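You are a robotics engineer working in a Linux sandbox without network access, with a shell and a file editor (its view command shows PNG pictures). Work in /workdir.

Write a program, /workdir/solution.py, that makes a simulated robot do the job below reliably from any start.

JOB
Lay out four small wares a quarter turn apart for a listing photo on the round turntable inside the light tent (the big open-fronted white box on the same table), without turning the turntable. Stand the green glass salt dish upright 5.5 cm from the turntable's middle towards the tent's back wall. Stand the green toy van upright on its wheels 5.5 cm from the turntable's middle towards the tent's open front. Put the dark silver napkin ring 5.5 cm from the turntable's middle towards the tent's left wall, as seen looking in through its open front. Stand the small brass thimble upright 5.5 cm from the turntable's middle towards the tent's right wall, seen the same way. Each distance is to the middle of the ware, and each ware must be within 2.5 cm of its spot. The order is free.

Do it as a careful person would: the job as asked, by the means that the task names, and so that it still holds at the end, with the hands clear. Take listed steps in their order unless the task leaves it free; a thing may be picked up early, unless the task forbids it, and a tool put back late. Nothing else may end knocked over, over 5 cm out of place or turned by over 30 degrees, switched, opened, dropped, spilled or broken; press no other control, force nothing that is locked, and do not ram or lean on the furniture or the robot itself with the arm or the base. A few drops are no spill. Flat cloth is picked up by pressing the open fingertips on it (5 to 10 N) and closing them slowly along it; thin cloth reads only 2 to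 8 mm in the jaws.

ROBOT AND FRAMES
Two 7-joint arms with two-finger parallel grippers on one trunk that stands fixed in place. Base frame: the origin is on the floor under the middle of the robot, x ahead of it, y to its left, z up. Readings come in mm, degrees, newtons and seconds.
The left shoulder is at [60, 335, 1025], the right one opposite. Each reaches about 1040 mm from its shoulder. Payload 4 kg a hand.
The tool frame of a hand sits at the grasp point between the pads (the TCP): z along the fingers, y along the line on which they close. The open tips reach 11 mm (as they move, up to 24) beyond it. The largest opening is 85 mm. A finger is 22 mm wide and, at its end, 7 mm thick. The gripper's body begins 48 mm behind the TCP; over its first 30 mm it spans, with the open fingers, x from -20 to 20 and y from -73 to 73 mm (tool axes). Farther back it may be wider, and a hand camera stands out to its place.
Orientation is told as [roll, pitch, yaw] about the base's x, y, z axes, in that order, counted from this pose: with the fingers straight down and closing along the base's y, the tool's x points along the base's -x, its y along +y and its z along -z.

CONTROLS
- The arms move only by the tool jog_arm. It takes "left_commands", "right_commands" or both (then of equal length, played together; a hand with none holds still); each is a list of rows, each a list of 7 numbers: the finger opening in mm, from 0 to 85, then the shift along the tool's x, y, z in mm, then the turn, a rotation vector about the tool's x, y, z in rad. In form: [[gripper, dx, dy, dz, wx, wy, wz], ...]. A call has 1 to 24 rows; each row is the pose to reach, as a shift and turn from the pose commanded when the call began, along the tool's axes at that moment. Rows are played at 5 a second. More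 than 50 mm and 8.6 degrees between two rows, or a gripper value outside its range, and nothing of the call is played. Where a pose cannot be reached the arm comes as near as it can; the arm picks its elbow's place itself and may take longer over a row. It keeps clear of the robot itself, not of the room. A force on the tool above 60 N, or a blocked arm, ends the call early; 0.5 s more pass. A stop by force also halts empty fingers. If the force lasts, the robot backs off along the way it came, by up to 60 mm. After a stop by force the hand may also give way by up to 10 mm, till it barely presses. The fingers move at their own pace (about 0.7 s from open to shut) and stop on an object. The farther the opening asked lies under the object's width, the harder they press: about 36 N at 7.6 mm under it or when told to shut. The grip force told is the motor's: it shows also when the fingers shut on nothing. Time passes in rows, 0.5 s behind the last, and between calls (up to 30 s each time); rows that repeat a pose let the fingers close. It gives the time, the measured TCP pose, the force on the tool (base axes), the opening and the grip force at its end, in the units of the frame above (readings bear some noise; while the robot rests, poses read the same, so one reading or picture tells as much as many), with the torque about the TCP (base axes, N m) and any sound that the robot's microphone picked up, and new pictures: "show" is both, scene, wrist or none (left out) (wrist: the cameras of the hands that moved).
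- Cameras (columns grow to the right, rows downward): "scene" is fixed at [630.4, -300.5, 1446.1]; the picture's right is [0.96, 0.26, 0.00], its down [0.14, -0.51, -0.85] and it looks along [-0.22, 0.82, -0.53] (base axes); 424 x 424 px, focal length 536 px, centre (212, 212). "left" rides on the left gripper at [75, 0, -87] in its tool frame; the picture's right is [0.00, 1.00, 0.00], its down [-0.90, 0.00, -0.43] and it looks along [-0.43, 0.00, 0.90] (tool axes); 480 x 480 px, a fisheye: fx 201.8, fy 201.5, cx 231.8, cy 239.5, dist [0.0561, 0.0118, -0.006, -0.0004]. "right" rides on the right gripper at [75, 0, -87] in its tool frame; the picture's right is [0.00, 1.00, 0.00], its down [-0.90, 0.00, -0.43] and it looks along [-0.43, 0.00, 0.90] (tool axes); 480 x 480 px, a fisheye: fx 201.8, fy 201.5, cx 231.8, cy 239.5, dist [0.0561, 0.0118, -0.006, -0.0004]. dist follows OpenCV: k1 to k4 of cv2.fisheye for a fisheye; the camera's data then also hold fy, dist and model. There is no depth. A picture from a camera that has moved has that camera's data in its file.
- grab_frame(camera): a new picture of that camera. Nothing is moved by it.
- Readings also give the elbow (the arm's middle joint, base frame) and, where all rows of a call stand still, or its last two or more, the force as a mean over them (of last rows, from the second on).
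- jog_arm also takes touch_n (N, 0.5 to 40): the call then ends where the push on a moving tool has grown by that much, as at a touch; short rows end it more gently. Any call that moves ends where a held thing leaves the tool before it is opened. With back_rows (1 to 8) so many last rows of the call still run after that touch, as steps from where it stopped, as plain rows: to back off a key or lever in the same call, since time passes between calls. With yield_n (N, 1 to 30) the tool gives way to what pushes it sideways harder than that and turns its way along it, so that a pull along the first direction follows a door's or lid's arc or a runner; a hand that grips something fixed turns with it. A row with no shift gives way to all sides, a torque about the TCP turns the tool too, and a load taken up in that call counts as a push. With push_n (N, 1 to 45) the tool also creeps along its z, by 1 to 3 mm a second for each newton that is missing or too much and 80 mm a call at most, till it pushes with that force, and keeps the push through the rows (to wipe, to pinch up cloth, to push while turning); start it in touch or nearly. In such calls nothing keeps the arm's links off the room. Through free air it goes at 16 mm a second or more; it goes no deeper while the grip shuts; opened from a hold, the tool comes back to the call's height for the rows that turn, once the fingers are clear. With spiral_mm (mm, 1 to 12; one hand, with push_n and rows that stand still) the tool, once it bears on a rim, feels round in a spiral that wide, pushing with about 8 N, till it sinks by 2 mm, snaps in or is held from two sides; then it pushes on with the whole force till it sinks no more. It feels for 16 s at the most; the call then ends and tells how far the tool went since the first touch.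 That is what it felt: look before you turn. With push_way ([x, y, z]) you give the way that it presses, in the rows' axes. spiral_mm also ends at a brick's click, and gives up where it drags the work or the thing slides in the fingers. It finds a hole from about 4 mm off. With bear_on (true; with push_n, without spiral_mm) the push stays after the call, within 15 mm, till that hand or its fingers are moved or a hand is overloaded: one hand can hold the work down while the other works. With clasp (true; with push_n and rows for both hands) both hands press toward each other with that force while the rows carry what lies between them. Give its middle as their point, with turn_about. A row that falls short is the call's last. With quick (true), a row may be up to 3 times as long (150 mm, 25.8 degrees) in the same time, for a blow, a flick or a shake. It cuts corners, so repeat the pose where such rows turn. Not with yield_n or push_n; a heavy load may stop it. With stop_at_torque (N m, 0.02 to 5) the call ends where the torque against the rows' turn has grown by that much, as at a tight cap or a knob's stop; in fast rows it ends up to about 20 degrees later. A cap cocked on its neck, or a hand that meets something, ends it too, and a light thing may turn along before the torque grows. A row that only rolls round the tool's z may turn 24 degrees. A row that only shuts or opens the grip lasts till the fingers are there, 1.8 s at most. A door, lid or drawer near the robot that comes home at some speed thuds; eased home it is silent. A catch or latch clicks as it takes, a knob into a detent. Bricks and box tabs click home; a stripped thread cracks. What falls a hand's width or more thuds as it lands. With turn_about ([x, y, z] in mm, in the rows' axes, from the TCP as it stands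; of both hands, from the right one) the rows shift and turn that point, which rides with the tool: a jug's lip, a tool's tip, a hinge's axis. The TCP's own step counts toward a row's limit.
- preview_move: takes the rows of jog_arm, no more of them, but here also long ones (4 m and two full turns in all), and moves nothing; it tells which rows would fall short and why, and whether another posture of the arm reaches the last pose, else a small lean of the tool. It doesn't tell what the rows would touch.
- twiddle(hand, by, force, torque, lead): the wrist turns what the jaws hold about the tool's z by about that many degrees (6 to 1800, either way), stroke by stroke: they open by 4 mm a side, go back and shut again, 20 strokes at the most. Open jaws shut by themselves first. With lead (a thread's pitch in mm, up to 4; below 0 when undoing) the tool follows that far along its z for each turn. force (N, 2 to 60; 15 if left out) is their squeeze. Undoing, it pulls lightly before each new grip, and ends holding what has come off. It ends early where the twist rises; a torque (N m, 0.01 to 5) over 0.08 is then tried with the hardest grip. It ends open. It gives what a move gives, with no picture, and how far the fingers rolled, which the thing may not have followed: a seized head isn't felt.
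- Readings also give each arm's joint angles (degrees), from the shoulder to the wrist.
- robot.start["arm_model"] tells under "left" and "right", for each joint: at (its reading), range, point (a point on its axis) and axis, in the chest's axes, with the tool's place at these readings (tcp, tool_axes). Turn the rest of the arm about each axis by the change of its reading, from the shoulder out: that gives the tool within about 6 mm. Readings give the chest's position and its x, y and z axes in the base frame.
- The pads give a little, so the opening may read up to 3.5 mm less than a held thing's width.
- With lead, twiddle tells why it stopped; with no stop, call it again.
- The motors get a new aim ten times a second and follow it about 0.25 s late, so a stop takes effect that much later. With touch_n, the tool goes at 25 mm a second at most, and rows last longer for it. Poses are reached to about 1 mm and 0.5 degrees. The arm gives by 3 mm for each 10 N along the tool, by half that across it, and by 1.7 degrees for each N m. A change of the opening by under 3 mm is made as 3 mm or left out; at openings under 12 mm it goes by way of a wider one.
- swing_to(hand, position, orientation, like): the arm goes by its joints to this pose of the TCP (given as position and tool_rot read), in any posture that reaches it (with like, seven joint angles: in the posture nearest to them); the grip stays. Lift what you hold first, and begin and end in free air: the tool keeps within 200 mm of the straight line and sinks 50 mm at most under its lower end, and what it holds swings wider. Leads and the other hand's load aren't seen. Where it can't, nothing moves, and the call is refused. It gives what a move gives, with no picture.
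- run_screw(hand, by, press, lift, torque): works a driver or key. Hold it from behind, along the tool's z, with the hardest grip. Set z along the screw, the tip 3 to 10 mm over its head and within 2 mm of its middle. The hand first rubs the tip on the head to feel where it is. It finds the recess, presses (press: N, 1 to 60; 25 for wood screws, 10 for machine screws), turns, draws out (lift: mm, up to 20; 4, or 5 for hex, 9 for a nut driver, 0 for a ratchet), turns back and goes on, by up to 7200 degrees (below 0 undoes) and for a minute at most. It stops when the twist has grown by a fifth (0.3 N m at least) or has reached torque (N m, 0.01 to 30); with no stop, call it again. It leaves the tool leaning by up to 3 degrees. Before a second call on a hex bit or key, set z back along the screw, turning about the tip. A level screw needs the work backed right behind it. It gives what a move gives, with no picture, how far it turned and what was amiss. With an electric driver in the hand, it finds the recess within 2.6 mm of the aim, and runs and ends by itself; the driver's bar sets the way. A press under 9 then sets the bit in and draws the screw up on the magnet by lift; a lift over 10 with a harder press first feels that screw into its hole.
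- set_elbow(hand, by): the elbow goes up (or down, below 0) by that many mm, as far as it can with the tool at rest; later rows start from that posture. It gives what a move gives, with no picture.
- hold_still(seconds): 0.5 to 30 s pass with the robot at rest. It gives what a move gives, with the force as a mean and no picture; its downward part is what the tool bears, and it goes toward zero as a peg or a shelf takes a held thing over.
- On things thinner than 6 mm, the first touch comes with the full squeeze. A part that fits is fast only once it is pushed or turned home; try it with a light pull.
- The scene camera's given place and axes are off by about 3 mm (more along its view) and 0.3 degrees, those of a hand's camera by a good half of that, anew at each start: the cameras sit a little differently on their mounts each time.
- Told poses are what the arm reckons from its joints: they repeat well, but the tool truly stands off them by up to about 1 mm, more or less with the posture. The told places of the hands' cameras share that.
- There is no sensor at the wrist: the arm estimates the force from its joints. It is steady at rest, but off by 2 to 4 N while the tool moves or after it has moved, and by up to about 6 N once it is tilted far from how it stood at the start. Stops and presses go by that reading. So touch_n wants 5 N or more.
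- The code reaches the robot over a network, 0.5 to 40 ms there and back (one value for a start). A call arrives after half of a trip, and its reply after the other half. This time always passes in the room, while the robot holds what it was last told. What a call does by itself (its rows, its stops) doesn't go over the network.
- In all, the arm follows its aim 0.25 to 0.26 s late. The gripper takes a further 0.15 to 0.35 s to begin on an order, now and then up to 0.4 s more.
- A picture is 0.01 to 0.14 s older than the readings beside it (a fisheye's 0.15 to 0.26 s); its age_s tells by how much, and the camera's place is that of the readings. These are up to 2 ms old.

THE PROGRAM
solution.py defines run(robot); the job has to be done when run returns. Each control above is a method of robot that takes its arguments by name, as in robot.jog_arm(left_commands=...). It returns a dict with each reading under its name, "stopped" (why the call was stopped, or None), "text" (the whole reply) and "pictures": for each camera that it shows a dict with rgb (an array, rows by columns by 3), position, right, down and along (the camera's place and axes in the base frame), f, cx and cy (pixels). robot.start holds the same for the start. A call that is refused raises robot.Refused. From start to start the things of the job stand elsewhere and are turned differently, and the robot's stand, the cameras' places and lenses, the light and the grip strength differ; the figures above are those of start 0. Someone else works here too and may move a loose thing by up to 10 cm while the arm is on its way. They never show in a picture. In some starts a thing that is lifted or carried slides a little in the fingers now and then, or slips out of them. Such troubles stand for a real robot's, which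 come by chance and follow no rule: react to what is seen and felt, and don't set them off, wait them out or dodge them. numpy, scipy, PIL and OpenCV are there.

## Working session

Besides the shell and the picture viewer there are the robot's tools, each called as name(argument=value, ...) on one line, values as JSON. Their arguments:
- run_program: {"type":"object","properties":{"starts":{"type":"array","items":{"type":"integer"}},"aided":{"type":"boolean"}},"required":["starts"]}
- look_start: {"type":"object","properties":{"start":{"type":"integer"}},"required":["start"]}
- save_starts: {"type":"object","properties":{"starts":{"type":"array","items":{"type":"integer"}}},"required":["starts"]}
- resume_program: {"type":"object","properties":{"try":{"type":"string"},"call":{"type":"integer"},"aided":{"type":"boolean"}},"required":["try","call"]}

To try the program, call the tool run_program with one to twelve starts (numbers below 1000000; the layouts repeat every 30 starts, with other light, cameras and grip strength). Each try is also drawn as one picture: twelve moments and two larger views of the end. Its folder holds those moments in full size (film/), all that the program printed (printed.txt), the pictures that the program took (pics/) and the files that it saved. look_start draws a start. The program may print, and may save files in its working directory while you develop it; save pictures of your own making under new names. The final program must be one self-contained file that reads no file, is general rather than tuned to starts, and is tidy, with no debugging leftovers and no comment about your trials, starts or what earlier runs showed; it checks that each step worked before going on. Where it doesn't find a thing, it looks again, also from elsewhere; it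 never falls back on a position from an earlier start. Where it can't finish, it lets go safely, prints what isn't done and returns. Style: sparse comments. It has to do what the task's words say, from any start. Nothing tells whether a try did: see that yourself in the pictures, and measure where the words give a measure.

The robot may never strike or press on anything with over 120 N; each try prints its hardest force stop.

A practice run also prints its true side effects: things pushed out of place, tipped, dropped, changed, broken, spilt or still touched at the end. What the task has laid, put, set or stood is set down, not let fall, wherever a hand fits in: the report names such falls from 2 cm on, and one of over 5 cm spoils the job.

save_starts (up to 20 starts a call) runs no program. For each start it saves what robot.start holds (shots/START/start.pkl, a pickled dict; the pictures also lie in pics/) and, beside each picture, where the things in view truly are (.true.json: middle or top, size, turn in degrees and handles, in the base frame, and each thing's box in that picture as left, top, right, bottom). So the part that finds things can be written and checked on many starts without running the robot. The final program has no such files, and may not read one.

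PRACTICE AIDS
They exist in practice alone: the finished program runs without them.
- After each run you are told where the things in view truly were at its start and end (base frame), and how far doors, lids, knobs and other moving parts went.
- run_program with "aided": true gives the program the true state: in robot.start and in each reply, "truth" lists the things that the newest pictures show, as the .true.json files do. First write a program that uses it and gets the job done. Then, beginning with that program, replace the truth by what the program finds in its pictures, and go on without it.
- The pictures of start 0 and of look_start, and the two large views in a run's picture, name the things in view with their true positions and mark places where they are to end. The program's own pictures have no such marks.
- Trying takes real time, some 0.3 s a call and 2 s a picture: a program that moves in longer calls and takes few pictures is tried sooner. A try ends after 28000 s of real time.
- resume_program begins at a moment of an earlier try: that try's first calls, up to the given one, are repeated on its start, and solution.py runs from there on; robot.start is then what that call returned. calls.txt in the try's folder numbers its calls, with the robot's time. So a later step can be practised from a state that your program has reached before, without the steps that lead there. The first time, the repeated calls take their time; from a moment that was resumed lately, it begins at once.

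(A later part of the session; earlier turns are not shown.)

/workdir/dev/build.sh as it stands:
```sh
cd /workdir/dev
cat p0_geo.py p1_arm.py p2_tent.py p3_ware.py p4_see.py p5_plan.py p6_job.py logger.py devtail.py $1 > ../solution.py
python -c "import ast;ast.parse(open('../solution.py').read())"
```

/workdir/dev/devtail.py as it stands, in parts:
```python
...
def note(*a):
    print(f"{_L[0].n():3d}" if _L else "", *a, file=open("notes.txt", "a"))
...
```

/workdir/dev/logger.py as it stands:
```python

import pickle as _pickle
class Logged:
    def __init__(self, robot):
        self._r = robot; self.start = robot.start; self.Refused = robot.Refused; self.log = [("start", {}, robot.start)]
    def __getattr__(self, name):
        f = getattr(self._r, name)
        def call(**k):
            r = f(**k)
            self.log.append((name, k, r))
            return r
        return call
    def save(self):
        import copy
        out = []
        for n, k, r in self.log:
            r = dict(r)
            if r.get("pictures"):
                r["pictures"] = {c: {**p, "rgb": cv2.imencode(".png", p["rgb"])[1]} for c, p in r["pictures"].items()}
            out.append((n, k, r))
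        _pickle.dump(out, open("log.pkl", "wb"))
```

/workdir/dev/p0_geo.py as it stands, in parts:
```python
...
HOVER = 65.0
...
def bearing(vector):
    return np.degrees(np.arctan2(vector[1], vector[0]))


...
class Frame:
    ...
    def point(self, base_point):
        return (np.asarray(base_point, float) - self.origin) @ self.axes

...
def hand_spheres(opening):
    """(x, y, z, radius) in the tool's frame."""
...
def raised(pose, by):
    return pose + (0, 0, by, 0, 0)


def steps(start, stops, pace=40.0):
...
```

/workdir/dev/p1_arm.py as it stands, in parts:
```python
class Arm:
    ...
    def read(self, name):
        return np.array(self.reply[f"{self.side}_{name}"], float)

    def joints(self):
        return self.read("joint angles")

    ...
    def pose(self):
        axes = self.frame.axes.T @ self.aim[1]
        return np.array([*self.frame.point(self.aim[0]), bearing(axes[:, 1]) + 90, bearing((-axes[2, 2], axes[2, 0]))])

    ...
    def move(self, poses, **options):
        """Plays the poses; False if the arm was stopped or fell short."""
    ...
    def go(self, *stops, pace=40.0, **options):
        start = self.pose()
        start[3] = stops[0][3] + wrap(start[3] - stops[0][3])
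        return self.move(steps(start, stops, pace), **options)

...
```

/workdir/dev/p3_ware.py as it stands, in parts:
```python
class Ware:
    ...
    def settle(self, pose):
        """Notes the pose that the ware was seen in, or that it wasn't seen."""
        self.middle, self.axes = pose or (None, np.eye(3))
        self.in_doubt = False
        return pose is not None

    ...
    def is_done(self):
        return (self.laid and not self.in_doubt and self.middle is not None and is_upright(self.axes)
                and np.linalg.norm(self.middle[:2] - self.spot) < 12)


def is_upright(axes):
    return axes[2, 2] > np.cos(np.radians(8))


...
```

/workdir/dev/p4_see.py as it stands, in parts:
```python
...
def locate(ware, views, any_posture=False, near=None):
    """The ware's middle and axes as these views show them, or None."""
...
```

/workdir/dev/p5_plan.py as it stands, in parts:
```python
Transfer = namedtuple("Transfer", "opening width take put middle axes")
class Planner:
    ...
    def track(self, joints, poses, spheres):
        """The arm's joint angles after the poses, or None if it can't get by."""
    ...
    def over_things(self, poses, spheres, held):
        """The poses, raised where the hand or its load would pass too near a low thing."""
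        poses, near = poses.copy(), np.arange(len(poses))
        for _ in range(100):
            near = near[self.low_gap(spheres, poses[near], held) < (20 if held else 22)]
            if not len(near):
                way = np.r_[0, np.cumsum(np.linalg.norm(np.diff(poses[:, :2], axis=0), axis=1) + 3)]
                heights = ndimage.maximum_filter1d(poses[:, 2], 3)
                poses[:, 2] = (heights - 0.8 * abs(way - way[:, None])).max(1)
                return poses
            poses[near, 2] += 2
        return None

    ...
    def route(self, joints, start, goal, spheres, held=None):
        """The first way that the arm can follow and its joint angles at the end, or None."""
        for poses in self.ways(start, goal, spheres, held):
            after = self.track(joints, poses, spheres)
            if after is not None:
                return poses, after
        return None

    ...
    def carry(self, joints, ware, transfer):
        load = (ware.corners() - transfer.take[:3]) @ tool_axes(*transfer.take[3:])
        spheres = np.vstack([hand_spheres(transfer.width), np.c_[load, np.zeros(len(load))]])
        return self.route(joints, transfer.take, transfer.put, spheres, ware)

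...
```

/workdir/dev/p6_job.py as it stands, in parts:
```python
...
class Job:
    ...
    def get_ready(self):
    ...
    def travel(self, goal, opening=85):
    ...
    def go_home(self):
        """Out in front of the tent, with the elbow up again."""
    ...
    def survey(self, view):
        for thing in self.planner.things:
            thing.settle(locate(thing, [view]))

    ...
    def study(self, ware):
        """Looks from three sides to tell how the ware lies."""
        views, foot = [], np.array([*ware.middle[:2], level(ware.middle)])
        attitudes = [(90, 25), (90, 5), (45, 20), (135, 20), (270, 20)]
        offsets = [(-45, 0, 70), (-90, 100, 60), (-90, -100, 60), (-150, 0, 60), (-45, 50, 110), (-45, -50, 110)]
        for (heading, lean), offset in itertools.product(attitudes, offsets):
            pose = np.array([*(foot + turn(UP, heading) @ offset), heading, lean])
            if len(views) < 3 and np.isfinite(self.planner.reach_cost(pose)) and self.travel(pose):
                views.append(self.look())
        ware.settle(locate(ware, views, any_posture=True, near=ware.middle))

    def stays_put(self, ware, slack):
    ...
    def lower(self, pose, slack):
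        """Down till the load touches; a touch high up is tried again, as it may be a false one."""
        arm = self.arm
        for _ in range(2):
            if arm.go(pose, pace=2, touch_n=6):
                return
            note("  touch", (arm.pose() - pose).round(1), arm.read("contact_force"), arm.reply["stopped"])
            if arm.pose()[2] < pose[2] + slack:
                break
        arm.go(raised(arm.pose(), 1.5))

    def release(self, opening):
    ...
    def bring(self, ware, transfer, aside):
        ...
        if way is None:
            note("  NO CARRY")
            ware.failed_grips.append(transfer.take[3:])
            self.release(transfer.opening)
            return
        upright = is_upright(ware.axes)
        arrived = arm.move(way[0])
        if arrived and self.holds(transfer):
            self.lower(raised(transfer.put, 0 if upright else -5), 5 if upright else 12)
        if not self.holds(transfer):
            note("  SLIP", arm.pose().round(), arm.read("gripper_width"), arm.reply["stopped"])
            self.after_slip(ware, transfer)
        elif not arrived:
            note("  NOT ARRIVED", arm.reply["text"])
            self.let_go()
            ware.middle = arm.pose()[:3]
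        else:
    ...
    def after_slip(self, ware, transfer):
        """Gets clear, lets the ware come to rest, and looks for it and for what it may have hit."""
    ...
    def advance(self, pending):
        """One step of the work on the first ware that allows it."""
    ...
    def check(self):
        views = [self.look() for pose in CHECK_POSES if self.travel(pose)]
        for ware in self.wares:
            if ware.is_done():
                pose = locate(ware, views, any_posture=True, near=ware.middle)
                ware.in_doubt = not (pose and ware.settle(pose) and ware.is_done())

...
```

View /workdir/dev/m.png

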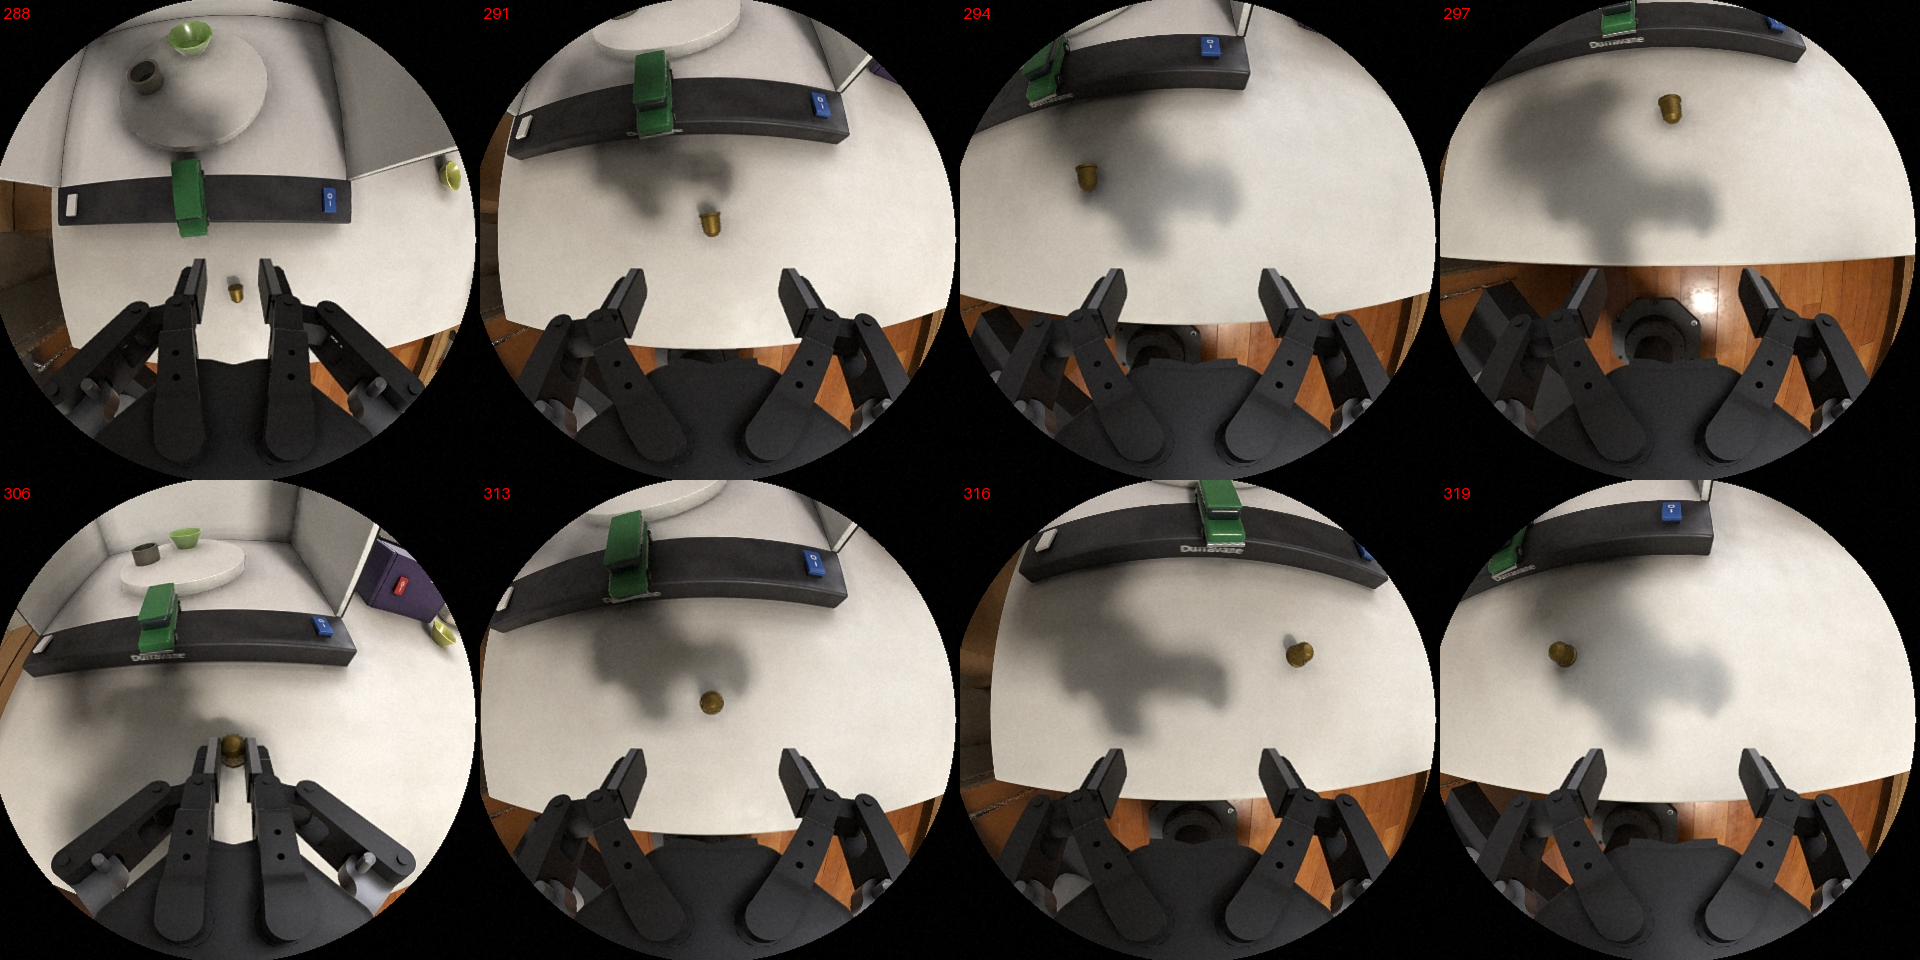

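```bash
cd /workdir/dev; python - <<'E'
s=open('p5_plan.py').read()
s=s.replace('''        """The poses, raised where the hand or its load would pass too near a low thing."""
        poses, near = poses.copy(), np.arange(len(poses))
''','''        """The poses, raised to clear low things; a load goes just so high that the fingers couldn't drag it if it fell."""
        poses, near = poses.copy(), np.arange(len(poses))
        room = 2 * held.half[2] - 5 if held else 22
''').replace("< (20 if held else 22)]","< room]")
open('p5_plan.py','w').write(s)
s=open('p6_job.py').read()
s=s.replace('''        ware.settle(locate(ware, views, any_posture=True, near=ware.middle))
''','''        if not ware.settle(locate(ware, views, any_posture=True, near=ware.middle)):
            ware.in_doubt = ware.settle(locate(ware, views, any_posture=True))
''')
s=s.replace('''            if arm.pose()[2] < pose[2] + slack:
                break
        arm.go(raised(arm.pose(), 1.5))
''','''            if arm.pose()[2] < pose[2] + slack:
                return
''').replace("5 if upright else 12","8 if upright else 13")
open('p6_job.py','w').write(s)
E
cat > x_tip.py <<'E'


_look = Job.look
def truth_note(self, ware, tag):
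    for n, k, r in self.robot.log[::-1][:12]:
        for t in r.get("truth") or []:
            p = self.frame.point(t.get("centre", (0, 0, 0)))
            if t["name"] in ware.name and "tilt" in t and not (p[0] > 340 and p[1] > -200):
                est = None if ware.middle is None else (ware.middle.round().tolist(), round(np.degrees(np.arccos(ware.axes[2, 2].clip(-1, 1)))), round(bearing(ware.axes[:, 2])))
                return note("T", tag, ware.name[-6:], "true", p.round().tolist(), t["tilt"], "est", est)
    note("T", tag, ware.name[-6:], "no truth", ware.middle)
_study = Job.study
def study(self, ware):
    _study(self, ware); truth_note(self, ware, "study")
Job.study = study

def tip(self, ware, rng):
    P = self.planner
    for attempt in range(25):
        swing = rng.choice([rng.uniform(15, 60), rng.uniform(70, 98), rng.uniform(85, 98)]) * rng.choice([1, 1, -1])
        lean = 6 - swing / 2 if abs(swing) > 60 else 20 - swing / 2
        heads = range(0, 360, 30) if ware.is_round else [bearing(ware.axes[:, 0]) + h for h in (0, 180)]
        P.holds = lambda w: [(0, h, lean, lean + swing) for h in heads]
        grips = P.grips(ware); del P.holds
        x, y = rng.uniform(-110, 130), rng.choice([rng.uniform(-310, -230), rng.uniform(-215, -170), rng.uniform(-170, -60)])
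        heading = (90 if lean + swing > 0 else 270) + rng.uniform(-70, 70)
        for _, opening, width, take, l2 in grips[:3]:
            put = np.array([x, y, 830, heading, l2]); t = Transfer(opening, width, take, put, None, None)
            sp = hand_spheres(opening)
            there = P.route(self.arm.joints(), self.arm.pose(), raised(take, HOVER), sp)
            j = P.track(there[1], steps(raised(take, HOVER), [take]), sp) if there else None
            c = P.carry(j, ware, t) if j is not None else None
            if not c or P.track(c[1], [raised(c[0][-1], HOVER)], sp) is None:
                continue
            self.travel(raised(take, HOVER), opening)
            if not self.take(ware, t):
                ware.in_doubt = True; return
            c = P.carry(self.arm.joints(), ware, t)
            if c: self.arm.move(c[0])
            note("TIP", ware.name, round(swing), self.arm.pose().round())
            self.after_slip(ware, t); return
    note("TIP none")

def do(self):
    rng = np.random.default_rng(int(self.robot.start["pictures"]["scene"]["rgb"].sum()) + SEED)
    self.survey(self.get_ready())
    for ware in self.wares:
        for k in range(ROUNDS):
            ware.turns_left = 14
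            self.study(ware)
            if ware.middle is None: break
            self.go_home()
            tip(self, ware, rng)
            while ware.turns_left > 0 and (ware.middle is None or ware.in_doubt or not is_upright(ware.axes) or ware.middle[2] > 825 and not ware.is_done()):
                self.advance([ware])
            note("RESULT", ware.name, ware.turns_left)
            if ware.turns_left <= 0: break
        while ware.turns_left > 0 and not ware.is_done():
            self.advance([ware])
    self.check()
Job.do = do
SEED, ROUNDS = 0, 3
E
sh build.sh x_tip.py
cat > show.sh <<'E'
for d in /workdir/runs/$1*; do echo == $(basename $d); grep -E "^ *[0-9]+ +(T |TIP|RESULT|SLIP|NO |NOT|HOME|search|no way)" $d/notes.txt | sed 's/green glass salt //; s/silver napkin //; s/brass //; s/toy //; s/stopped in row/row/; s/\.0//g; s/, /,/g' | tr -s ' ' | cut -c1-100; done
E
```

```text
(no output)
```

run_program(starts=[40,54], aided=true)

```text
start 40: the program ran to its end; ended at 1110 s after 672 calls; force stops 0; side effects: none; picture: runs/009_start40/film.png
truly, at the start (base frame, mm): glass salt dish middle [261.0, 409.0, 814.0], turned -44.0 degrees; photo turntable top top [636.0, 608.0, 852.0], turned -45.0 degrees; silver napkin ring middle [361.0, 337.0, 812.0], turned 129.0 degrees; brass thimble middle [523.0, 407.0, 812.0], turned 134.0 degrees; toy van middle [413.0, 267.0, 817.0], turned -135.0 degrees; photo turntable middle [636.0, 608.0, 842.0], turned to -0.0 degrees (shut 0.0, open 180.0); tent light switch middle [396.0, 622.0, 836.0], turned to -7.0 degrees (shut -7.0, open 7.0); light tent middle [630.0, 602.0, 1015.0], turned -45.0 degrees; turntable switch middle [651.0, 368.0, 836.0], turned to -7.0 degrees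 (shut -7.0, open 7.0)
truly, at the end (base frame, mm): glass salt dish middle [387.0, 423.0, 814.0], turned 23.0 degrees; photo turntable top top [636.0, 608.0, 852.0], turned -45.0 degrees; silver napkin ring middle [438.0, 409.0, 812.0], turned -46.0 degrees; brass thimble middle [680.0, 575.0, 864.0], turned 30.0 degrees; toy van middle [601.0, 573.0, 869.0], turned 46.0 degrees; photo turntable middle [636.0, 608.0, 842.0], turned to -0.1 degrees (shut 0.0, open 180.0); turntable switch middle [651.0, 368.0, 836.0], turned to -7.0 degrees (shut -7.0, open 7.0); tent light switch middle [396.0, 622.0, 836.0], turned to -7.0 degrees (shut -7.0, open 7.0); light tent middle [630.0, 602.0, 1015.0], turned -45.0 degrees
truly, parts that move: photo turntable turns from 0 (shut) to 180 (open) degrees: -0 at the start, -0.1 to -0 on the way, -0.1 at the end; tent light switch turns from -7 (shut) to 7 (open) degrees: -7 at the start, -7 to -7 on the way, -7 at the end; turntable switch turns from -7 (shut) to 7 (open) degrees: -7 at the start, -7 to -7 on the way, -7 at the end; ultraviolet box power switch turns from -7 (shut) to 7 (open) degrees: -7 at the start, -7 to -7 on the way, -7 at the end; ultraviolet box lid turns from 0 (shut) to 100 (open) degrees: -0 at the start, -0 to -0 on the way, -0 at the end
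Not done: green glass salt dish, silver napkin ring

start 54: the program ran to its end; ended at 1043 s after 489 calls; force stops 0; side effects: salt dish tipped; salt dish was dropped, not set down; glass salt dish was let fall 5 cm into its place; picture: runs/009_start54/film.png
truly, at the start (base frame, mm): glass salt dish middle [506.0, -364.0, 814.0], turned 135.0 degrees; photo turntable top top [643.0, -672.0, 852.0], turned -135.0 degrees; silver napkin ring middle [363.0, -443.0, 812.0], turned -51.0 degrees; brass thimble middle [410.0, -489.0, 812.0], turned -118.0 degrees; toy van middle [243.0, -511.0, 817.0], turned 135.0 degrees; photo turntable middle [643.0, -672.0, 842.0], turned to -0.0 degrees (shut 0.0, open 180.0); turntable switch middle [403.0, -686.0, 836.0], turned to -7.0 degrees (shut -7.0, open 7.0); light tent middle [637.0, -665.0, 1015.0], turned -135.0 degrees; microwave timer dial middle [645.0, 159.0, 949.0], turned to -0.0 degrees (shut 0.0, open 300.0); tent light switch middle [658.0, -432.0, 836.0], turned to -7.0 degrees (shut -7.0, open 7.0); ultraviolet box power switch middle [360.0, -897.0, 860.0], turned to -7.0 degrees (shut -7.0, open 7.0); microwave door middle [502.0, 341.0, 993.0], turned to 0.0 degrees (shut 0.0, open 100.0)
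truly, at the end (base frame, mm): 
truly, parts that move: photo turntable turns from 0 (shut) to 180 (open) degrees: -0 at the start, -0 to -0 on the way, -0 at the end; turntable switch turns from -7 (shut) to 7 (open) degrees: -7 at the start, -7 to -7 on the way, -7 at the end; microwave timer dial turns from 0 (shut) to 300 (open) degrees: -0 at the start, -0 to -0 on the way, -0 at the end; tent light switch turns from -7 (shut) to 7 (open) degrees: -7 at the start, -7 to -7 on the way, -7 at the end; ultraviolet box power switch turns from -7 (shut) to 7 (open) degrees: -7 at the start, -7 to -7 on the way, -7 at the end; microwave door turns from 0 (shut) to 100 (open) degrees: 0 at the start, 0 to 0 on the way, 0 at the end
Not done: green glass salt dish, silver napkin ring, brass thimble, toy van
```

```bash
cd /workdir/dev; sh show.sh 009 | grep -v -E "T study.*\] 0 est \(\[[-0-9,]*\],0,"
```

```text
== 009_start40
 20 NO GRIP None
 31 RESULT dish 13.5
 49 TIP dish 93 [ 105. -273. 856. 114. 53.]
 63 RESULT dish 13.5
 82 TIP dish -84 [ 3. -238. 860. -62. -36.]
 96 T study t dish true [1,-225,814] 0 est ([-1,-222,815],4,-55)
 96 RESULT dish 13.5
104 NO GRIP row 6 (left hand): the force on the tool changed by as much as was asked; the commanded 
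154 TIP ring 85 [119. -79. 886. 62. 49.]
159 no way to [143.6414024 -66.47664075 900. 90. 25. ]
162 no way to [ 243.6414024 -111.47664075 890. 90. 25. ]
185 RESULT ring 12.5
188 no way to [-156.52343415 -90.11647789 912. 90. 25. ]
204 TIP ring -56 [ 13. -172. 892. -38. -8.]
218 T study n ring true [20,-180,851] 90 est None
218 search ring
230 T study n ring true [20,-180,851] 90 est None
230 search ring
242 T study n ring true [20,-180,851] 90 est None
242 search ring
254 T study n ring true [20,-180,851] 90 est None
254 search ring
266 T study n ring true [20,-180,851] 90 est None
266 search ring
269 no way to [ 216.14871543 -160.20966933 900. 90. 25. ]
278 T study n ring true [20,-180,851] 90 est ([204,-52,852],93,177)
278 HOME ring
298 HOME ring
303 HOME ring
322 RESULT ring -3.5
328 no way to [ 298.54689295 -389.69561435 860. 90. 25. ]
328 no way to [ 198.54689295 -449.69561435 860. 90. 25. ]
339 NO GRIP None
348 no way to [ 298.89840595 -389.54112695 860. 90. 25. ]
348 no way to [ 198.89840595 -449.54112695 860. 90. 25. ]
351 RESULT thimble 13.5
357 no way to [ 298.82123682 -3899827167 860. 90. 25. ]
357 no way to [ 198.82123682 -4499827167 860. 90. 25. ]
369 TIP thimble 18 [ -46. -251. 872. 31. 29.]
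383 RESULT thimble 13.5
397 NO GRIP row 4 (left hand): the force on the tool changed by as much as was asked; the commanded 
408 RESULT thimble 13.5
428 no way to [ 181.51975509 -490.47952171 860. 90. 25. ]
428 no way to [ 81.51975509 -550.47952171 860. 90. 25. ]
442 NO GRIP None
448 no way to [ 180.67185558 -493.21875241 860. 90. 25. ]
448 no way to [ 80.67185558 -553.21875241 860. 90. 25. ]
454 RESULT van 13.5
457 no way to [ 180.7915087 -493.11473727 860. 90. 25. ]
457 no way to [ 80.7915087 -553.11473727 860. 90. 25. ]
472 TIP van 77 [ -6. -110. 938. 122. 44.]
486 T study oy van true [-48,-225,836] 90 est ([-49,-225,838],88,14)
495 T study oy van true [-48,-225,836] 90 est ([-48,-225,838],86,14)
506 no way to [ 180. -420. 860. 90. 25.]
506 no way to [ 80. -480. 860. 90. 25.]
512 T study oy van true [96,-376,818] 90 est ([93,-376,818],90,14)
526 no way to [ 220. -420. 860. 90. 25.]
526 no way to [ 120. -480. 860. 90. 25.]
529 T study oy van true [117,-334,818] 90 est ([115,-331,818],90,-90)
537 no way to [ 120. -375. 870. 90. 25.]
537 no way to [ 20. -420. 860. 90. 25.]
537 no way to [ 220. -420. 860. 90. 25.]
537 no way to [ 120. -480. 860. 90. 25.]
537 no way to [ 70. -375. 910. 90. 25.]
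537 no way to [ 170. -375. 910. 90. 25.]
546 T study oy van true [121,-334,846] 90 est None
546 search van
555 no way to [ 223.58731453 -424.73767525 860. 90. 25. ]
555 no way to [ 123.58731453 -484.73767525 860. 90. 25. ]
558 T study oy van true [121,-334,846] 90 est ([119,-333,846],90,-90)
563 NO CARRY
572 no way to [ 219.21301144 -422.53747724 860. 90. 25. ]
572 no way to [ 119.21301144 -482.53747724 860. 90. 25. ]
575 T study oy van true [119,-334,846] 90 est ([119,-333,846],90,-89)
585 no way to [ 120. -375. 870. 90. 25.]
585 no way to [ 20. -420. 860. 90. 25.]
585 no way to [ 220. -420. 860. 90. 25.]
585 no way to [ 120. -480. 860. 90. 25.]
585 no way to [ 70. -375. 910. 90. 25.]
585 no way to [ 170. -375. 910. 90. 25.]
585 no way to [ 120. -375. 870. 90. 5.]
585 no way to [ 20. -420. 860. 90. 5.]
585 no way to [ 220. -420. 860. 90. 5.]
585 no way to [ 120. -480. 860. 90. 5.]
585 no way to [ 70. -375. 910. 90. 5.]
585 no way to [ 170. -375. 910. 90. 5.]
585 no way to [ 88.18019485 -361.81980515 870. 45. 20. ]
585 no way to [ -14.35028843 -322.92893219 860. 45. 20. ]
585 no way to [ 1277106781 -464.35028843 860. 45. 20. ]
585 no way to [ 52.82485579 -326.46446609 910. 45. 20. ]
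585 no way to [ 123.53553391 -397.17514421 910. 45. 20. ]
585 no way to [ 151.81980515 -361.81980515 870. 135. 20. ]
585 no way to [ 112.92893219 -464.35028843 860. 135. 20. ]
585 no way to [ 254.35028843 -322.92893219 860. 135. 20. ]
585 no way to [ 2266601718 -4366601718 860. 135. 20. ]
585 no way to [ 116.46446609 -397.17514421 910. 135. 20. ]
585 no way to [ 187.17514421 -326.46446609 910. 135. 20. ]
588 no way to [ 220. -240. 860. 270. 20.]
588 no way to [ 20. -240. 860. 270. 20.]
588 no way to [ 120. -180. 860. 270. 20.]
588 no way to [ 170. -285. 910. 270. 20.]
591 RESULT van 4.5
598 no way to [ 222.66427735 -422.26315807 860. 90. 25. ]
598 no way to [ 122.66427735 -482.26315807 860. 90. 25. ]
612 TIP van 91 [ 110. -181. 912. 40. 52.]
626 T study oy van true [118,-167,876] 90 est ([116,-167,876],90,-130)
645 RESULT van 12
== 009_start54
 6 no way to [-214.6246165 -404.10959372 860. 90. 25. ]
 9 no way to [-164.6246165 -359.10959372 910. 90. 25. ]
 22 TIP dish 39 [ -19. -285. 870. 31. 39.]
 36 T study t dish true [5,-311,822] 66 est ([-0,-309,823],68,-27)
 41 SLIP [ -5. -313. 870. -7. -8.] 47.9 row 6 (right hand): the held thing left the tool; the comman
 55 RESULT dish 12
 73 TIP dish 20 [ -62. -192. 888. 107. 30.]
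 81 no way to [-2103632723 -370.79266857 860. 90. 25. ]
 87 T study t dish true [-106,-282,814] 180 est ([-109,-281,813],180,0)
 91 NO GRIP None
 96 no way to [-208.67741765 -3718570899 860. 90. 25. ]
102 T study t dish true [-108,-281,814] 180 est ([-111,-280,813],180,0)
106 NO GRIP None
111 no way to [-211.38815107 -369.67998201 860. 90. 25. ]
117 T study t dish true [-111,-280,814] 180 est ([-113,-279,813],180,0)
117 HOME dish
123 NO GRIP None
128 no way to [-212.75605328 -369.49902432 860. 90. 25. ]
134 T study t dish no truth [-112.61158068 -279.23149899 813. ]
138 NO GRIP None
143 no way to [-212.61158068 -369.23149899 860. 90. 25. ]
149 T study t dish true [-112,-280,814] 180 est ([-115,-279,813],180,0)
153 NO GRIP row 3 (right hand): the held thing left the tool; the commanded pose is now the measured
158 no way to [-214.81797714 -368.9622207 860. 90. 25. ]
164 T study t dish true [-115,-277,814] 180 est ([-118,-277,813],180,0)
168 NO GRIP None
173 no way to [-217.58566667 -366.6794728 860. 90. 25. ]
179 T study t dish true [-117,-276,814] 180 est ([-120,-275,813],180,0)
183 NO GRIP None
188 no way to [-219.95051613 -365.1987763 860. 90. 25. ]
194 T study t dish true [-117,-276,814] 180 est ([-120,-275,813],180,0)
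198 NO GRIP None
203 no way to [-219.54791756 -3651324446 860. 90. 25. ]
209 T study t dish true [-118,-274,814] 180 est ([-121,-274,813],180,0)
213 NO GRIP None
218 no way to [-220.54581451 -364.11408565 860. 90. 25. ]
224 T study t dish true [-118,-275,814] 180 est ([-121,-274,813],180,0)
224 RESULT dish 0
233 T study n ring no truth [ 46.41445496 -365.8005922 812.5 ]
235 TIP none
235 RESULT ring 14
241 no way to [ 46.41445496 -410.8005922 870. 90. 5. ]
241 no way to [ -53.58554504 -455.8005922 860. 90. 5. ]
241 no way to [ -3.58554504 -410.8005922 910. 90. 5. ]
241 no way to [ 96.41445496 -410.8005922 910. 90. 5. ]
244 T study n ring no truth [ 45.6422532 -365.34459929 812.5 ]
246 TIP none
246 RESULT ring 14
252 no way to [ 45.6422532 -410.34459929 870. 90. 5. ]
252 no way to [ -54.3577468 -455.34459929 860. 90. 5. ]
252 no way to [ -4.3577468 -410.34459929 910. 90. 5. ]
252 no way to [ 95.6422532 -410.34459929 910. 90. 5. ]
255 T study n ring no truth [ 45.6930004 -365.34848302 812.5 ]
257 TIP none
257 RESULT ring 14
257 HOME ring
276 HOME ring
284 HOME ring
292 HOME ring
320 T study himble no truth [ -3.75309684 -330.11425451 812. ]
322 TIP none
322 RESULT thimble 14
331 T study himble no truth [ -4770478 -330.26183369 812. ]
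333 TIP none
333 RESULT thimble 14
342 T study himble no truth [ -4.33391415 -330.25671256 812. ]
344 TIP none
344 RESULT thimble 14
344 HOME thimble
363 HOME thimble
371 HOME thimble
373 HOME thimble
384 T study oy van no truth [ 173.70949472 -395.5308029 817. ]
384 no way to (50,-400,1020,90,15)
386 TIP none
386 RESULT van 14
386 no way to [ 123.70949472 -440.5308029 910. 90. 5. ]
386 no way to [ 223.70949472 -440.5308029 910. 90. 5. ]
392 no way to [ 3085978315 -388.45973508 860. 135. 20. ]
392 no way to [ 240.88463894 -391.99526899 910. 135. 20. ]
392 no way to [ 173.70949472 -350.5308029 870. 270. 20. ]
392 no way to [ 273.70949472 -305.5308029 860. 270. 20. ]
392 no way to [ 73.70949472 -305.5308029 860. 270. 20. ]
392 no way to [ 173.70949472 -245.5308029 860. 270. 20. ]
392 no way to [ 223.70949472 -350.5308029 910. 270. 20. ]
392 no way to [ 123.70949472 -350.5308029 910. 270. 20. ]
392 T study oy van no truth [ 173.78115959 -392.87088611 817. ]
392 no way to (50,-400,1020,90,15)
394 TIP none
394 RESULT van 14
394 no way to [ 123.78115959 -437.87088611 910. 90. 5. ]
394 no way to [ 223.78115959 -437.87088611 910. 90. 5. ]
400 no way to [ 308.13144802 -385.79981829 860. 135. 20. ]
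400 no way to [ 240.95630381 -389.3353522 910. 135. 20. ]
400 no way to [ 173.78115959 -347.87088611 870. 270. 20. ]
400 no way to [ 273.78115959 -302.87088611 860. 270. 20. ]
400 no way to [ 73.78115959 -302.87088611 860. 270. 20. ]
400 no way to [ 173.78115959 -242.87088611 860. 270. 20. ]
400 no way to [ 223.78115959 -347.87088611 910. 270. 20. ]
400 no way to [ 123.78115959 -347.87088611 910. 270. 20. ]
400 T study oy van no truth [ 173.6962972 -392.82517858 817. ]
400 no way to (50,-400,1020,90,15)
402 TIP none
402 RESULT van 14
402 HOME van
402 no way to (50,-400,1020,90,15)
421 HOME van
421 no way to (50,-400,1020,90,15)
440 HOME van
440 no way to (50,-400,1020,90,15)
459 HOME van
459 no way to (50,-400,1020,90,15)
487 no way to (50,-400,1020,90,15)
487 no way to (50,-400,1020,90,15)
```

```bash
cd /workdir/dev; ls -la; wc -l p*.py; cat build.sh; cat p0_geo.py p1_arm.py
```

```text
total 17800
drwxr-xr-x 2 agent agent    4096 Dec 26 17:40 .
drwxr-xr-x 7 agent agent    4096 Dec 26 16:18 ..
-rw-r--r-- 1 agent agent  156859 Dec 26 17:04 a.pkl
-rw-r--r-- 1 agent agent   79968 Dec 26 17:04 b.pkl
-rw-r--r-- 1 agent agent     198 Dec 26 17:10 build.sh
-rw-r--r-- 1 agent agent  201138 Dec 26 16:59 cal.pkl
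-rw-r--r-- 1 agent agent    2667 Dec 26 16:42 common.py
-rw-r--r-- 1 agent agent     803 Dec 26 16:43 data.py
-rw-r--r-- 1 agent agent     275 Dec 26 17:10 devtail.py
-rw-r--r-- 1 agent agent    2842 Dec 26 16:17 explore.py
-rw-r--r-- 1 agent agent    1086 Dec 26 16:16 kin.py
-rw-r--r-- 1 agent agent     739 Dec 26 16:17 logger.py
-rw-r--r-- 1 agent agent 2499785 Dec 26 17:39 m.png
-rw-r--r-- 1 agent agent 1598670 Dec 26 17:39 m2.png
-rw-r--r-- 1 agent agent     694 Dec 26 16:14 m2.py
-rw-r--r-- 1 agent agent 3309286 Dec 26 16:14 m_left0.png
-rw-r--r-- 1 agent agent 3220242 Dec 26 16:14 m_left1.png
-rw-r--r-- 1 agent agent 3375744 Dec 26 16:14 m_scene0.png
-rw-r--r-- 1 agent agent 3526267 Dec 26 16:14 m_scene1.png
-rw-r--r-- 1 agent agent    6013 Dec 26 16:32 motion.py
-rw-r--r-- 1 agent agent    1818 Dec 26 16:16 ov.py
-rw-r--r-- 1 agent agent    5500 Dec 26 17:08 p0_geo.py
-rw-r--r-- 1 agent agent    4367 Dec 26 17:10 p1_arm.py
-rw-r--r-- 1 agent agent    6623 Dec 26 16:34 p2_tent.py
-rw-r--r-- 1 agent agent    2784 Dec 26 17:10 p3_ware.py
-rw-r--r-- 1 agent agent    9811 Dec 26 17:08 p4_see.py
-rw-r--r-- 1 agent agent   10184 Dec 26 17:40 p5_plan.py
-rw-r--r-- 1 agent agent   12239 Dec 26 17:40 p6_job.py
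-rw-r--r-- 1 agent agent    4934 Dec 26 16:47 p6_job_aided.py
-rw-r--r-- 1 agent agent     284 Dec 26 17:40 show.sh
-rw-r--r-- 1 agent agent    1060 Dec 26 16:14 summ.py
-rw-r--r-- 1 agent agent     727 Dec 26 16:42 t_a.py
-rw-r--r-- 1 agent agent     737 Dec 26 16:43 t_b.py
-rw-r--r-- 1 agent agent    1171 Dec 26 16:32 t_cal.py
-rw-r--r-- 1 agent agent     688 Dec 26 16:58 t_cal2.py
-rw-r--r-- 1 agent agent    1346 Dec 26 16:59 t_cal3.py
-rw-r--r-- 1 agent agent    1918 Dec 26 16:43 t_col.py
-rw-r--r-- 1 agent agent    1565 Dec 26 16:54 t_col2.py
-rw-r--r-- 1 agent agent    1027 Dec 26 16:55 t_crop.py
-rw-r--r-- 1 agent agent     942 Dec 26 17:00 t_crop2.py
-rw-r--r-- 1 agent agent     950 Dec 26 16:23 t_ik.py
-rw-r--r-- 1 agent agent     861 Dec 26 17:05 t_j.py
-rw-r--r-- 1 agent agent    1243 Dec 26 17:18 t_log.py
-rw-r--r-- 1 agent agent     645 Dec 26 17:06 t_other.py
-rw-r--r-- 1 agent agent    1487 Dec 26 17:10 t_plan.py
-rw-r--r-- 1 agent agent    3132 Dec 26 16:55 t_ring.py
-rw-r--r-- 1 agent agent     770 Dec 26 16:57 t_ring2.py
-rw-r--r-- 1 agent agent    1170 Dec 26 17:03 t_see.py
-rw-r--r-- 1 agent agent    1401 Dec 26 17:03 t_see2.py
-rw-r--r-- 1 agent agent     802 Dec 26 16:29 t_tent.py
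-rw-r--r-- 1 agent agent     449 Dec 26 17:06 t_top.py
-rw-r--r-- 1 agent agent     233 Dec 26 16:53 t_v0.py
-rw-r--r-- 1 agent agent    6819 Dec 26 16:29 vis_tent.py
-rw-r--r-- 1 agent agent    1007 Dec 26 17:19 x_slide.py
-rw-r--r-- 1 agent agent    3150 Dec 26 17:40 x_tip.py
  162 p0_geo.py
   95 p1_arm.py
  126 p2_tent.py
   64 p3_ware.py
  178 p4_see.py
  172 p5_plan.py
  266 p6_job.py
  124 p6_job_aided.py
 1187 total
cd /workdir/dev
cat p0_geo.py p1_arm.py p2_tent.py p3_ware.py p4_see.py p5_plan.py p6_job.py logger.py devtail.py $1 > ../solution.py
python -c "import ast;ast.parse(open('../solution.py').read())"
"""Lays out four wares a quarter turn apart on the turntable of a light tent.

Work frame (mm): origin on the floor under the turntable's middle, x towards the tent's right wall,
y towards its back wall, z up. A pose of the hand is (x, y, z, heading, lean), angles in degrees.
"""
import itertools
from collections import namedtuple

import cv2
import numpy as np
from scipy import ndimage, optimize
from scipy.spatial.transform import Rotation

TABLE, SILL, DECK = 800.0, 830.0, 852.0
DECK_RADIUS = 100.0
PORCH = -235.0
HOVER = 65.0
LOW_BOXES = np.array([
    [[-268, -435, 760], [1200, 200, TABLE]],
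    [[-220, -190, TABLE], [220, 173, SILL]],
    [[-193, -177, SILL], [-167, -143, 841]],
    [[167, -177, SILL], [193, -143, 841]],
    [[310, -50, TABLE], [700, 150, 930]],
    [[600, -435, TABLE], [900, 150, 930]],
], float)
WALLS = np.array([
    [[-221, -134, SILL], [-209, 173, 1217]],
    [[209, -134, SILL], [221, 173, 1217]],
    [[-221, 160, SILL], [221, 173, 1217]],
    [[-221, -14, 1205], [221, 173, 1230]],
], float)
UP = np.array([0.0, 0.0, 1.0])
FINGERS_DOWN = np.diag([-1.0, 1.0, -1.0])
HAND_EYE = np.array([75.0, 0.0, -87.0])
HAND_EYE_AXES = np.array([[0, 1, 0], [-0.903, 0, -0.43], [-0.43, 0, 0.903]])


class Stuck(Exception):
    pass


def turn(axis, degrees):
    x, y, z = axis
    k = np.array([[0, -z, y], [z, 0, -x], [-y, x, 0.0]])
    a = np.radians(degrees)
    return np.eye(3) + np.sin(a) * k + (1 - np.cos(a)) * k @ k


def unit(vectors):
    return vectors / (np.linalg.norm(vectors, axis=-1, keepdims=True) + 1e-9)


def wrap(degrees, period=360.0):
    return (degrees + period / 2) % period - period / 2


def bearing(vector):
    return np.degrees(np.arctan2(vector[1], vector[0]))


def box(xs, ys, zs):
    return np.array([(x, y, z) for x in xs for y in ys for z in zs], float)


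def grid(xs, ys, z):
    x, y = np.meshgrid(xs, ys)
    return np.stack([x, y, np.full(x.shape, float(z))], -1)


def circle(radius, z, count=24):
    a = np.linspace(0, 2 * np.pi, count, endpoint=False)
    return np.c_[radius * np.cos(a), radius * np.sin(a), np.full(count, z)]


def outside(beyond):
    """Signed distance to a solid, from how far a point lies beyond each pair of its faces."""
    return np.linalg.norm(np.maximum(beyond, 0), axis=-1) + np.minimum(beyond.max(-1), 0)


def box_gap(points, boxes):
    points = points[..., None, :]
    return outside(np.maximum(boxes[:, 0] - points, points - boxes[:, 1])).min(-1)


def furniture_gap(points):
    deck = outside(np.stack([np.hypot(points[..., 0], points[..., 1]) - DECK_RADIUS, points[..., 2] - DECK], -1))
    return np.minimum(box_gap(points, LOW_BOXES), deck)


def level(points):
    """Height of the surface under each point."""
    x, y = points[..., 0], points[..., 1]
    return np.select([np.hypot(x, y) < DECK_RADIUS, (abs(x) < 220) & (y > -190)], [DECK, SILL], TABLE)


class Frame:
    def __init__(self, x=0.0, y=0.0, yaw=0.0):
        self.place(x, y, yaw)

    def place(self, x, y, yaw):
        self.origin = np.array([x, y, 0.0])
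        self.axes = turn(UP, yaw)

    def point(self, base_point):
        return (np.asarray(base_point, float) - self.origin) @ self.axes

    def vector(self, base_vector):
        return np.asarray(base_vector, float) @ self.axes


def tool_axes(heading, lean):
    """The camera's side of the hand faces `heading`, and the fingers point that way by `lean`."""
    return turn(UP, heading + 180) @ turn((0, 1, 0), lean) @ FINGERS_DOWN


def finger_reach(opening):
    return np.sqrt(57.15 ** 2 - (opening / 2 - 4.9) ** 2) - 32.5


def hand_spheres(opening):
    """(x, y, z, radius) in the tool's frame."""
    tip, half = finger_reach(opening), opening / 2
    spheres = [(0, 0, -70, 26), (0, 0, -135, 44), (80, 0, -97, 24), (55, 0, -112, 18), (-42, 0, -98, 32)]
    spheres += [(0, 0, z, 44) for z in (-170, -205, -240, -275)] + [(0, 0, -310, 50)]
    for s in (-1, 1):
        spheres += [(x, s * (half + 3.5), tip - z, 4) for x in (-7.5, 0, 7.5) for z in (3.5, 12, 20, 28)]
        spheres += [(x, s * (half + 9), tip - 38, 9) for x in (-6, 6)]
        spheres += [(x, s * (half + 20), tip - 48, 11) for x in (-7, 7)]
        spheres += [(0, s * (half / 2 + 38), tip / 2 - 60, 17), (0, s * (half / 5 + 50), -82, 19),
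                    (0, s * 12, -100, 38), (62, s * 25, -155, 28)]
    return np.array(spheres, float)


def hand_outline(opening):
    """Convex pieces that cover the fingers in the hand's own picture."""
    tip, half = finger_reach(opening), opening / 2
    parts = []
    for s in (-1, 1):
        knuckle = box((-19, 19), (s * half, s * (half + 26)), (tip - 50, tip - 43))
        parts += [box((-11, 11), (s * half, s * (half + 8)), (tip - 38, tip)),
                  np.vstack([knuckle, box((-8, 8), (s * (half + 4), s * (half + 15)), (tip - 20,))]),
                  np.vstack([knuckle, box((-19, 19), (s * 6, s * 70), (-85,))])]
    return parts


def placed(spheres, poses):
    """The spheres' middles at each pose."""
    return np.array([spheres[:, :3] @ tool_axes(*pose[3:]).T + pose[:3] for pose in poses])


def raised(pose, by):
    return pose + (0, 0, by, 0, 0)


def steps(start, stops, pace=40.0):
    poses = []
    for stop in stops:
        change = stop - start
        count = int(np.ceil(max(np.linalg.norm(change[:3]) / pace, np.linalg.norm(change[3:]) / 7.5) - 1e-6))
        poses += [start + change * i / count for i in range(1, count + 1)]
        start = stop
    return np.array(poses or [start])


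class Arm:
    def __init__(self, robot, side, frame):
        self.robot, self.side, self.frame = robot, side, frame
        self.model = {key: np.array(value) for key, value in robot.start["arm_model"][side].items()}
        self.reply = robot.start
        self.opening = 85.0
        self.aim = self.measured()

    def read(self, name):
        return np.array(self.reply[f"{self.side}_{name}"], float)

    def joints(self):
        return self.read("joint angles")

    def shoulder(self):
        return self.frame.point(self.reply["chest position"] + self.model["point"][1])

    def measured(self):
        return self.read("position"), Rotation.from_euler("xyz", self.read("tool_rot"), True).as_matrix() @ FINGERS_DOWN

    def pose(self):
        axes = self.frame.axes.T @ self.aim[1]
        return np.array([*self.frame.point(self.aim[0]), bearing(axes[:, 1]) + 90, bearing((-axes[2, 2], axes[2, 0]))])

    def in_base(self, pose):
        return self.frame.origin + self.frame.axes @ pose[:3], self.frame.axes @ tool_axes(*pose[3:])

    def rows(self, poses):
        point, axes = self.aim
        return [[float(self.opening), *((to - point) @ axes).tolist(),
                 *Rotation.from_matrix(axes.T @ to_axes).as_rotvec().tolist()]
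                for to, to_axes in map(self.in_base, poses)]

    def move(self, poses, **options):
        """Plays the poses; False if the arm was stopped or fell short."""
        for part in np.array_split(poses, -(-len(poses) // 22)):
            self.reply = self.robot.jog_arm(**{f"{self.side}_commands": self.rows(part)}, show="none", **options)
            self.aim = self.in_base(part[-1])
            point, axes = self.measured()
            askew = Rotation.from_matrix(axes.T @ self.aim[1]).magnitude()
            if self.reply["stopped"] or np.linalg.norm(point - self.aim[0]) > 6 or askew > 0.05:
                self.aim = point, axes
                return False
        return True

    def go(self, *stops, pace=40.0, **options):
        start = self.pose()
        start[3] = stops[0][3] + wrap(start[3] - stops[0][3])
        return self.move(steps(start, stops, pace), **options)

    def set_fingers(self, opening):
        self.opening = float(np.clip(opening, 0, 85))
        self.move(np.array([self.pose()] * 3))

    def raise_elbow(self):
        self.reply = self.robot.set_elbow(hand=self.side, by=200)

    def links(self, joints):
        """Points on the joints' axes, those axes, and the tool's place and axes."""
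        spin, shift = self.frame.axes.T, self.frame.point(self.reply["chest position"])
        points, axes = [], []
        for point, axis, change in zip(self.model["point"], self.model["axis"], joints - self.model["at"]):
            points.append(spin @ point + shift)
            axes.append(spin @ axis)
            step = turn(axis, change)
            shift = shift + spin @ (point - step @ point)
            spin = spin @ step
        return np.array(points), np.array(axes), spin @ self.model["tcp"] + shift, spin @ self.model["tool_axes"].T

    def limbs(self, joints):
        """Middles of spheres of 50 mm that cover the arm from the shoulder to the wrist."""
        points, axes, _, _ = self.links(joints)
        return np.vstack([np.linspace(points[1], points[3], 8), np.linspace(points[3], points[5], 8),
                          points[5] + np.outer((-28, 28), axes[5])])

    def follow(self, joints, poses):
        """The joint angles that the arm goes through along the poses, or None if it can't follow them."""
        track = []
        for pose in poses:
            wanted = tool_axes(*pose[3:])
            for _ in range(8):
                points, axes, point, tool = self.links(joints)
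                error = np.r_[(pose[:3] - point) / 300, Rotation.from_matrix(wanted @ tool.T).as_rotvec()]
                if np.linalg.norm(error) < 0.01:
                    break
                slope = np.vstack([np.cross(axes, point - points).T / 300, axes.T])
                joints = joints + np.degrees(slope.T @ np.linalg.solve(slope @ slope.T + 1e-3 * np.eye(6), error))
            else:
                return None
            if (joints < self.model["range"][:, 0] + 2).any() or (joints > self.model["range"][:, 1] - 2).any():
                return None
            track.append(joints)
        return np.array(track)
```

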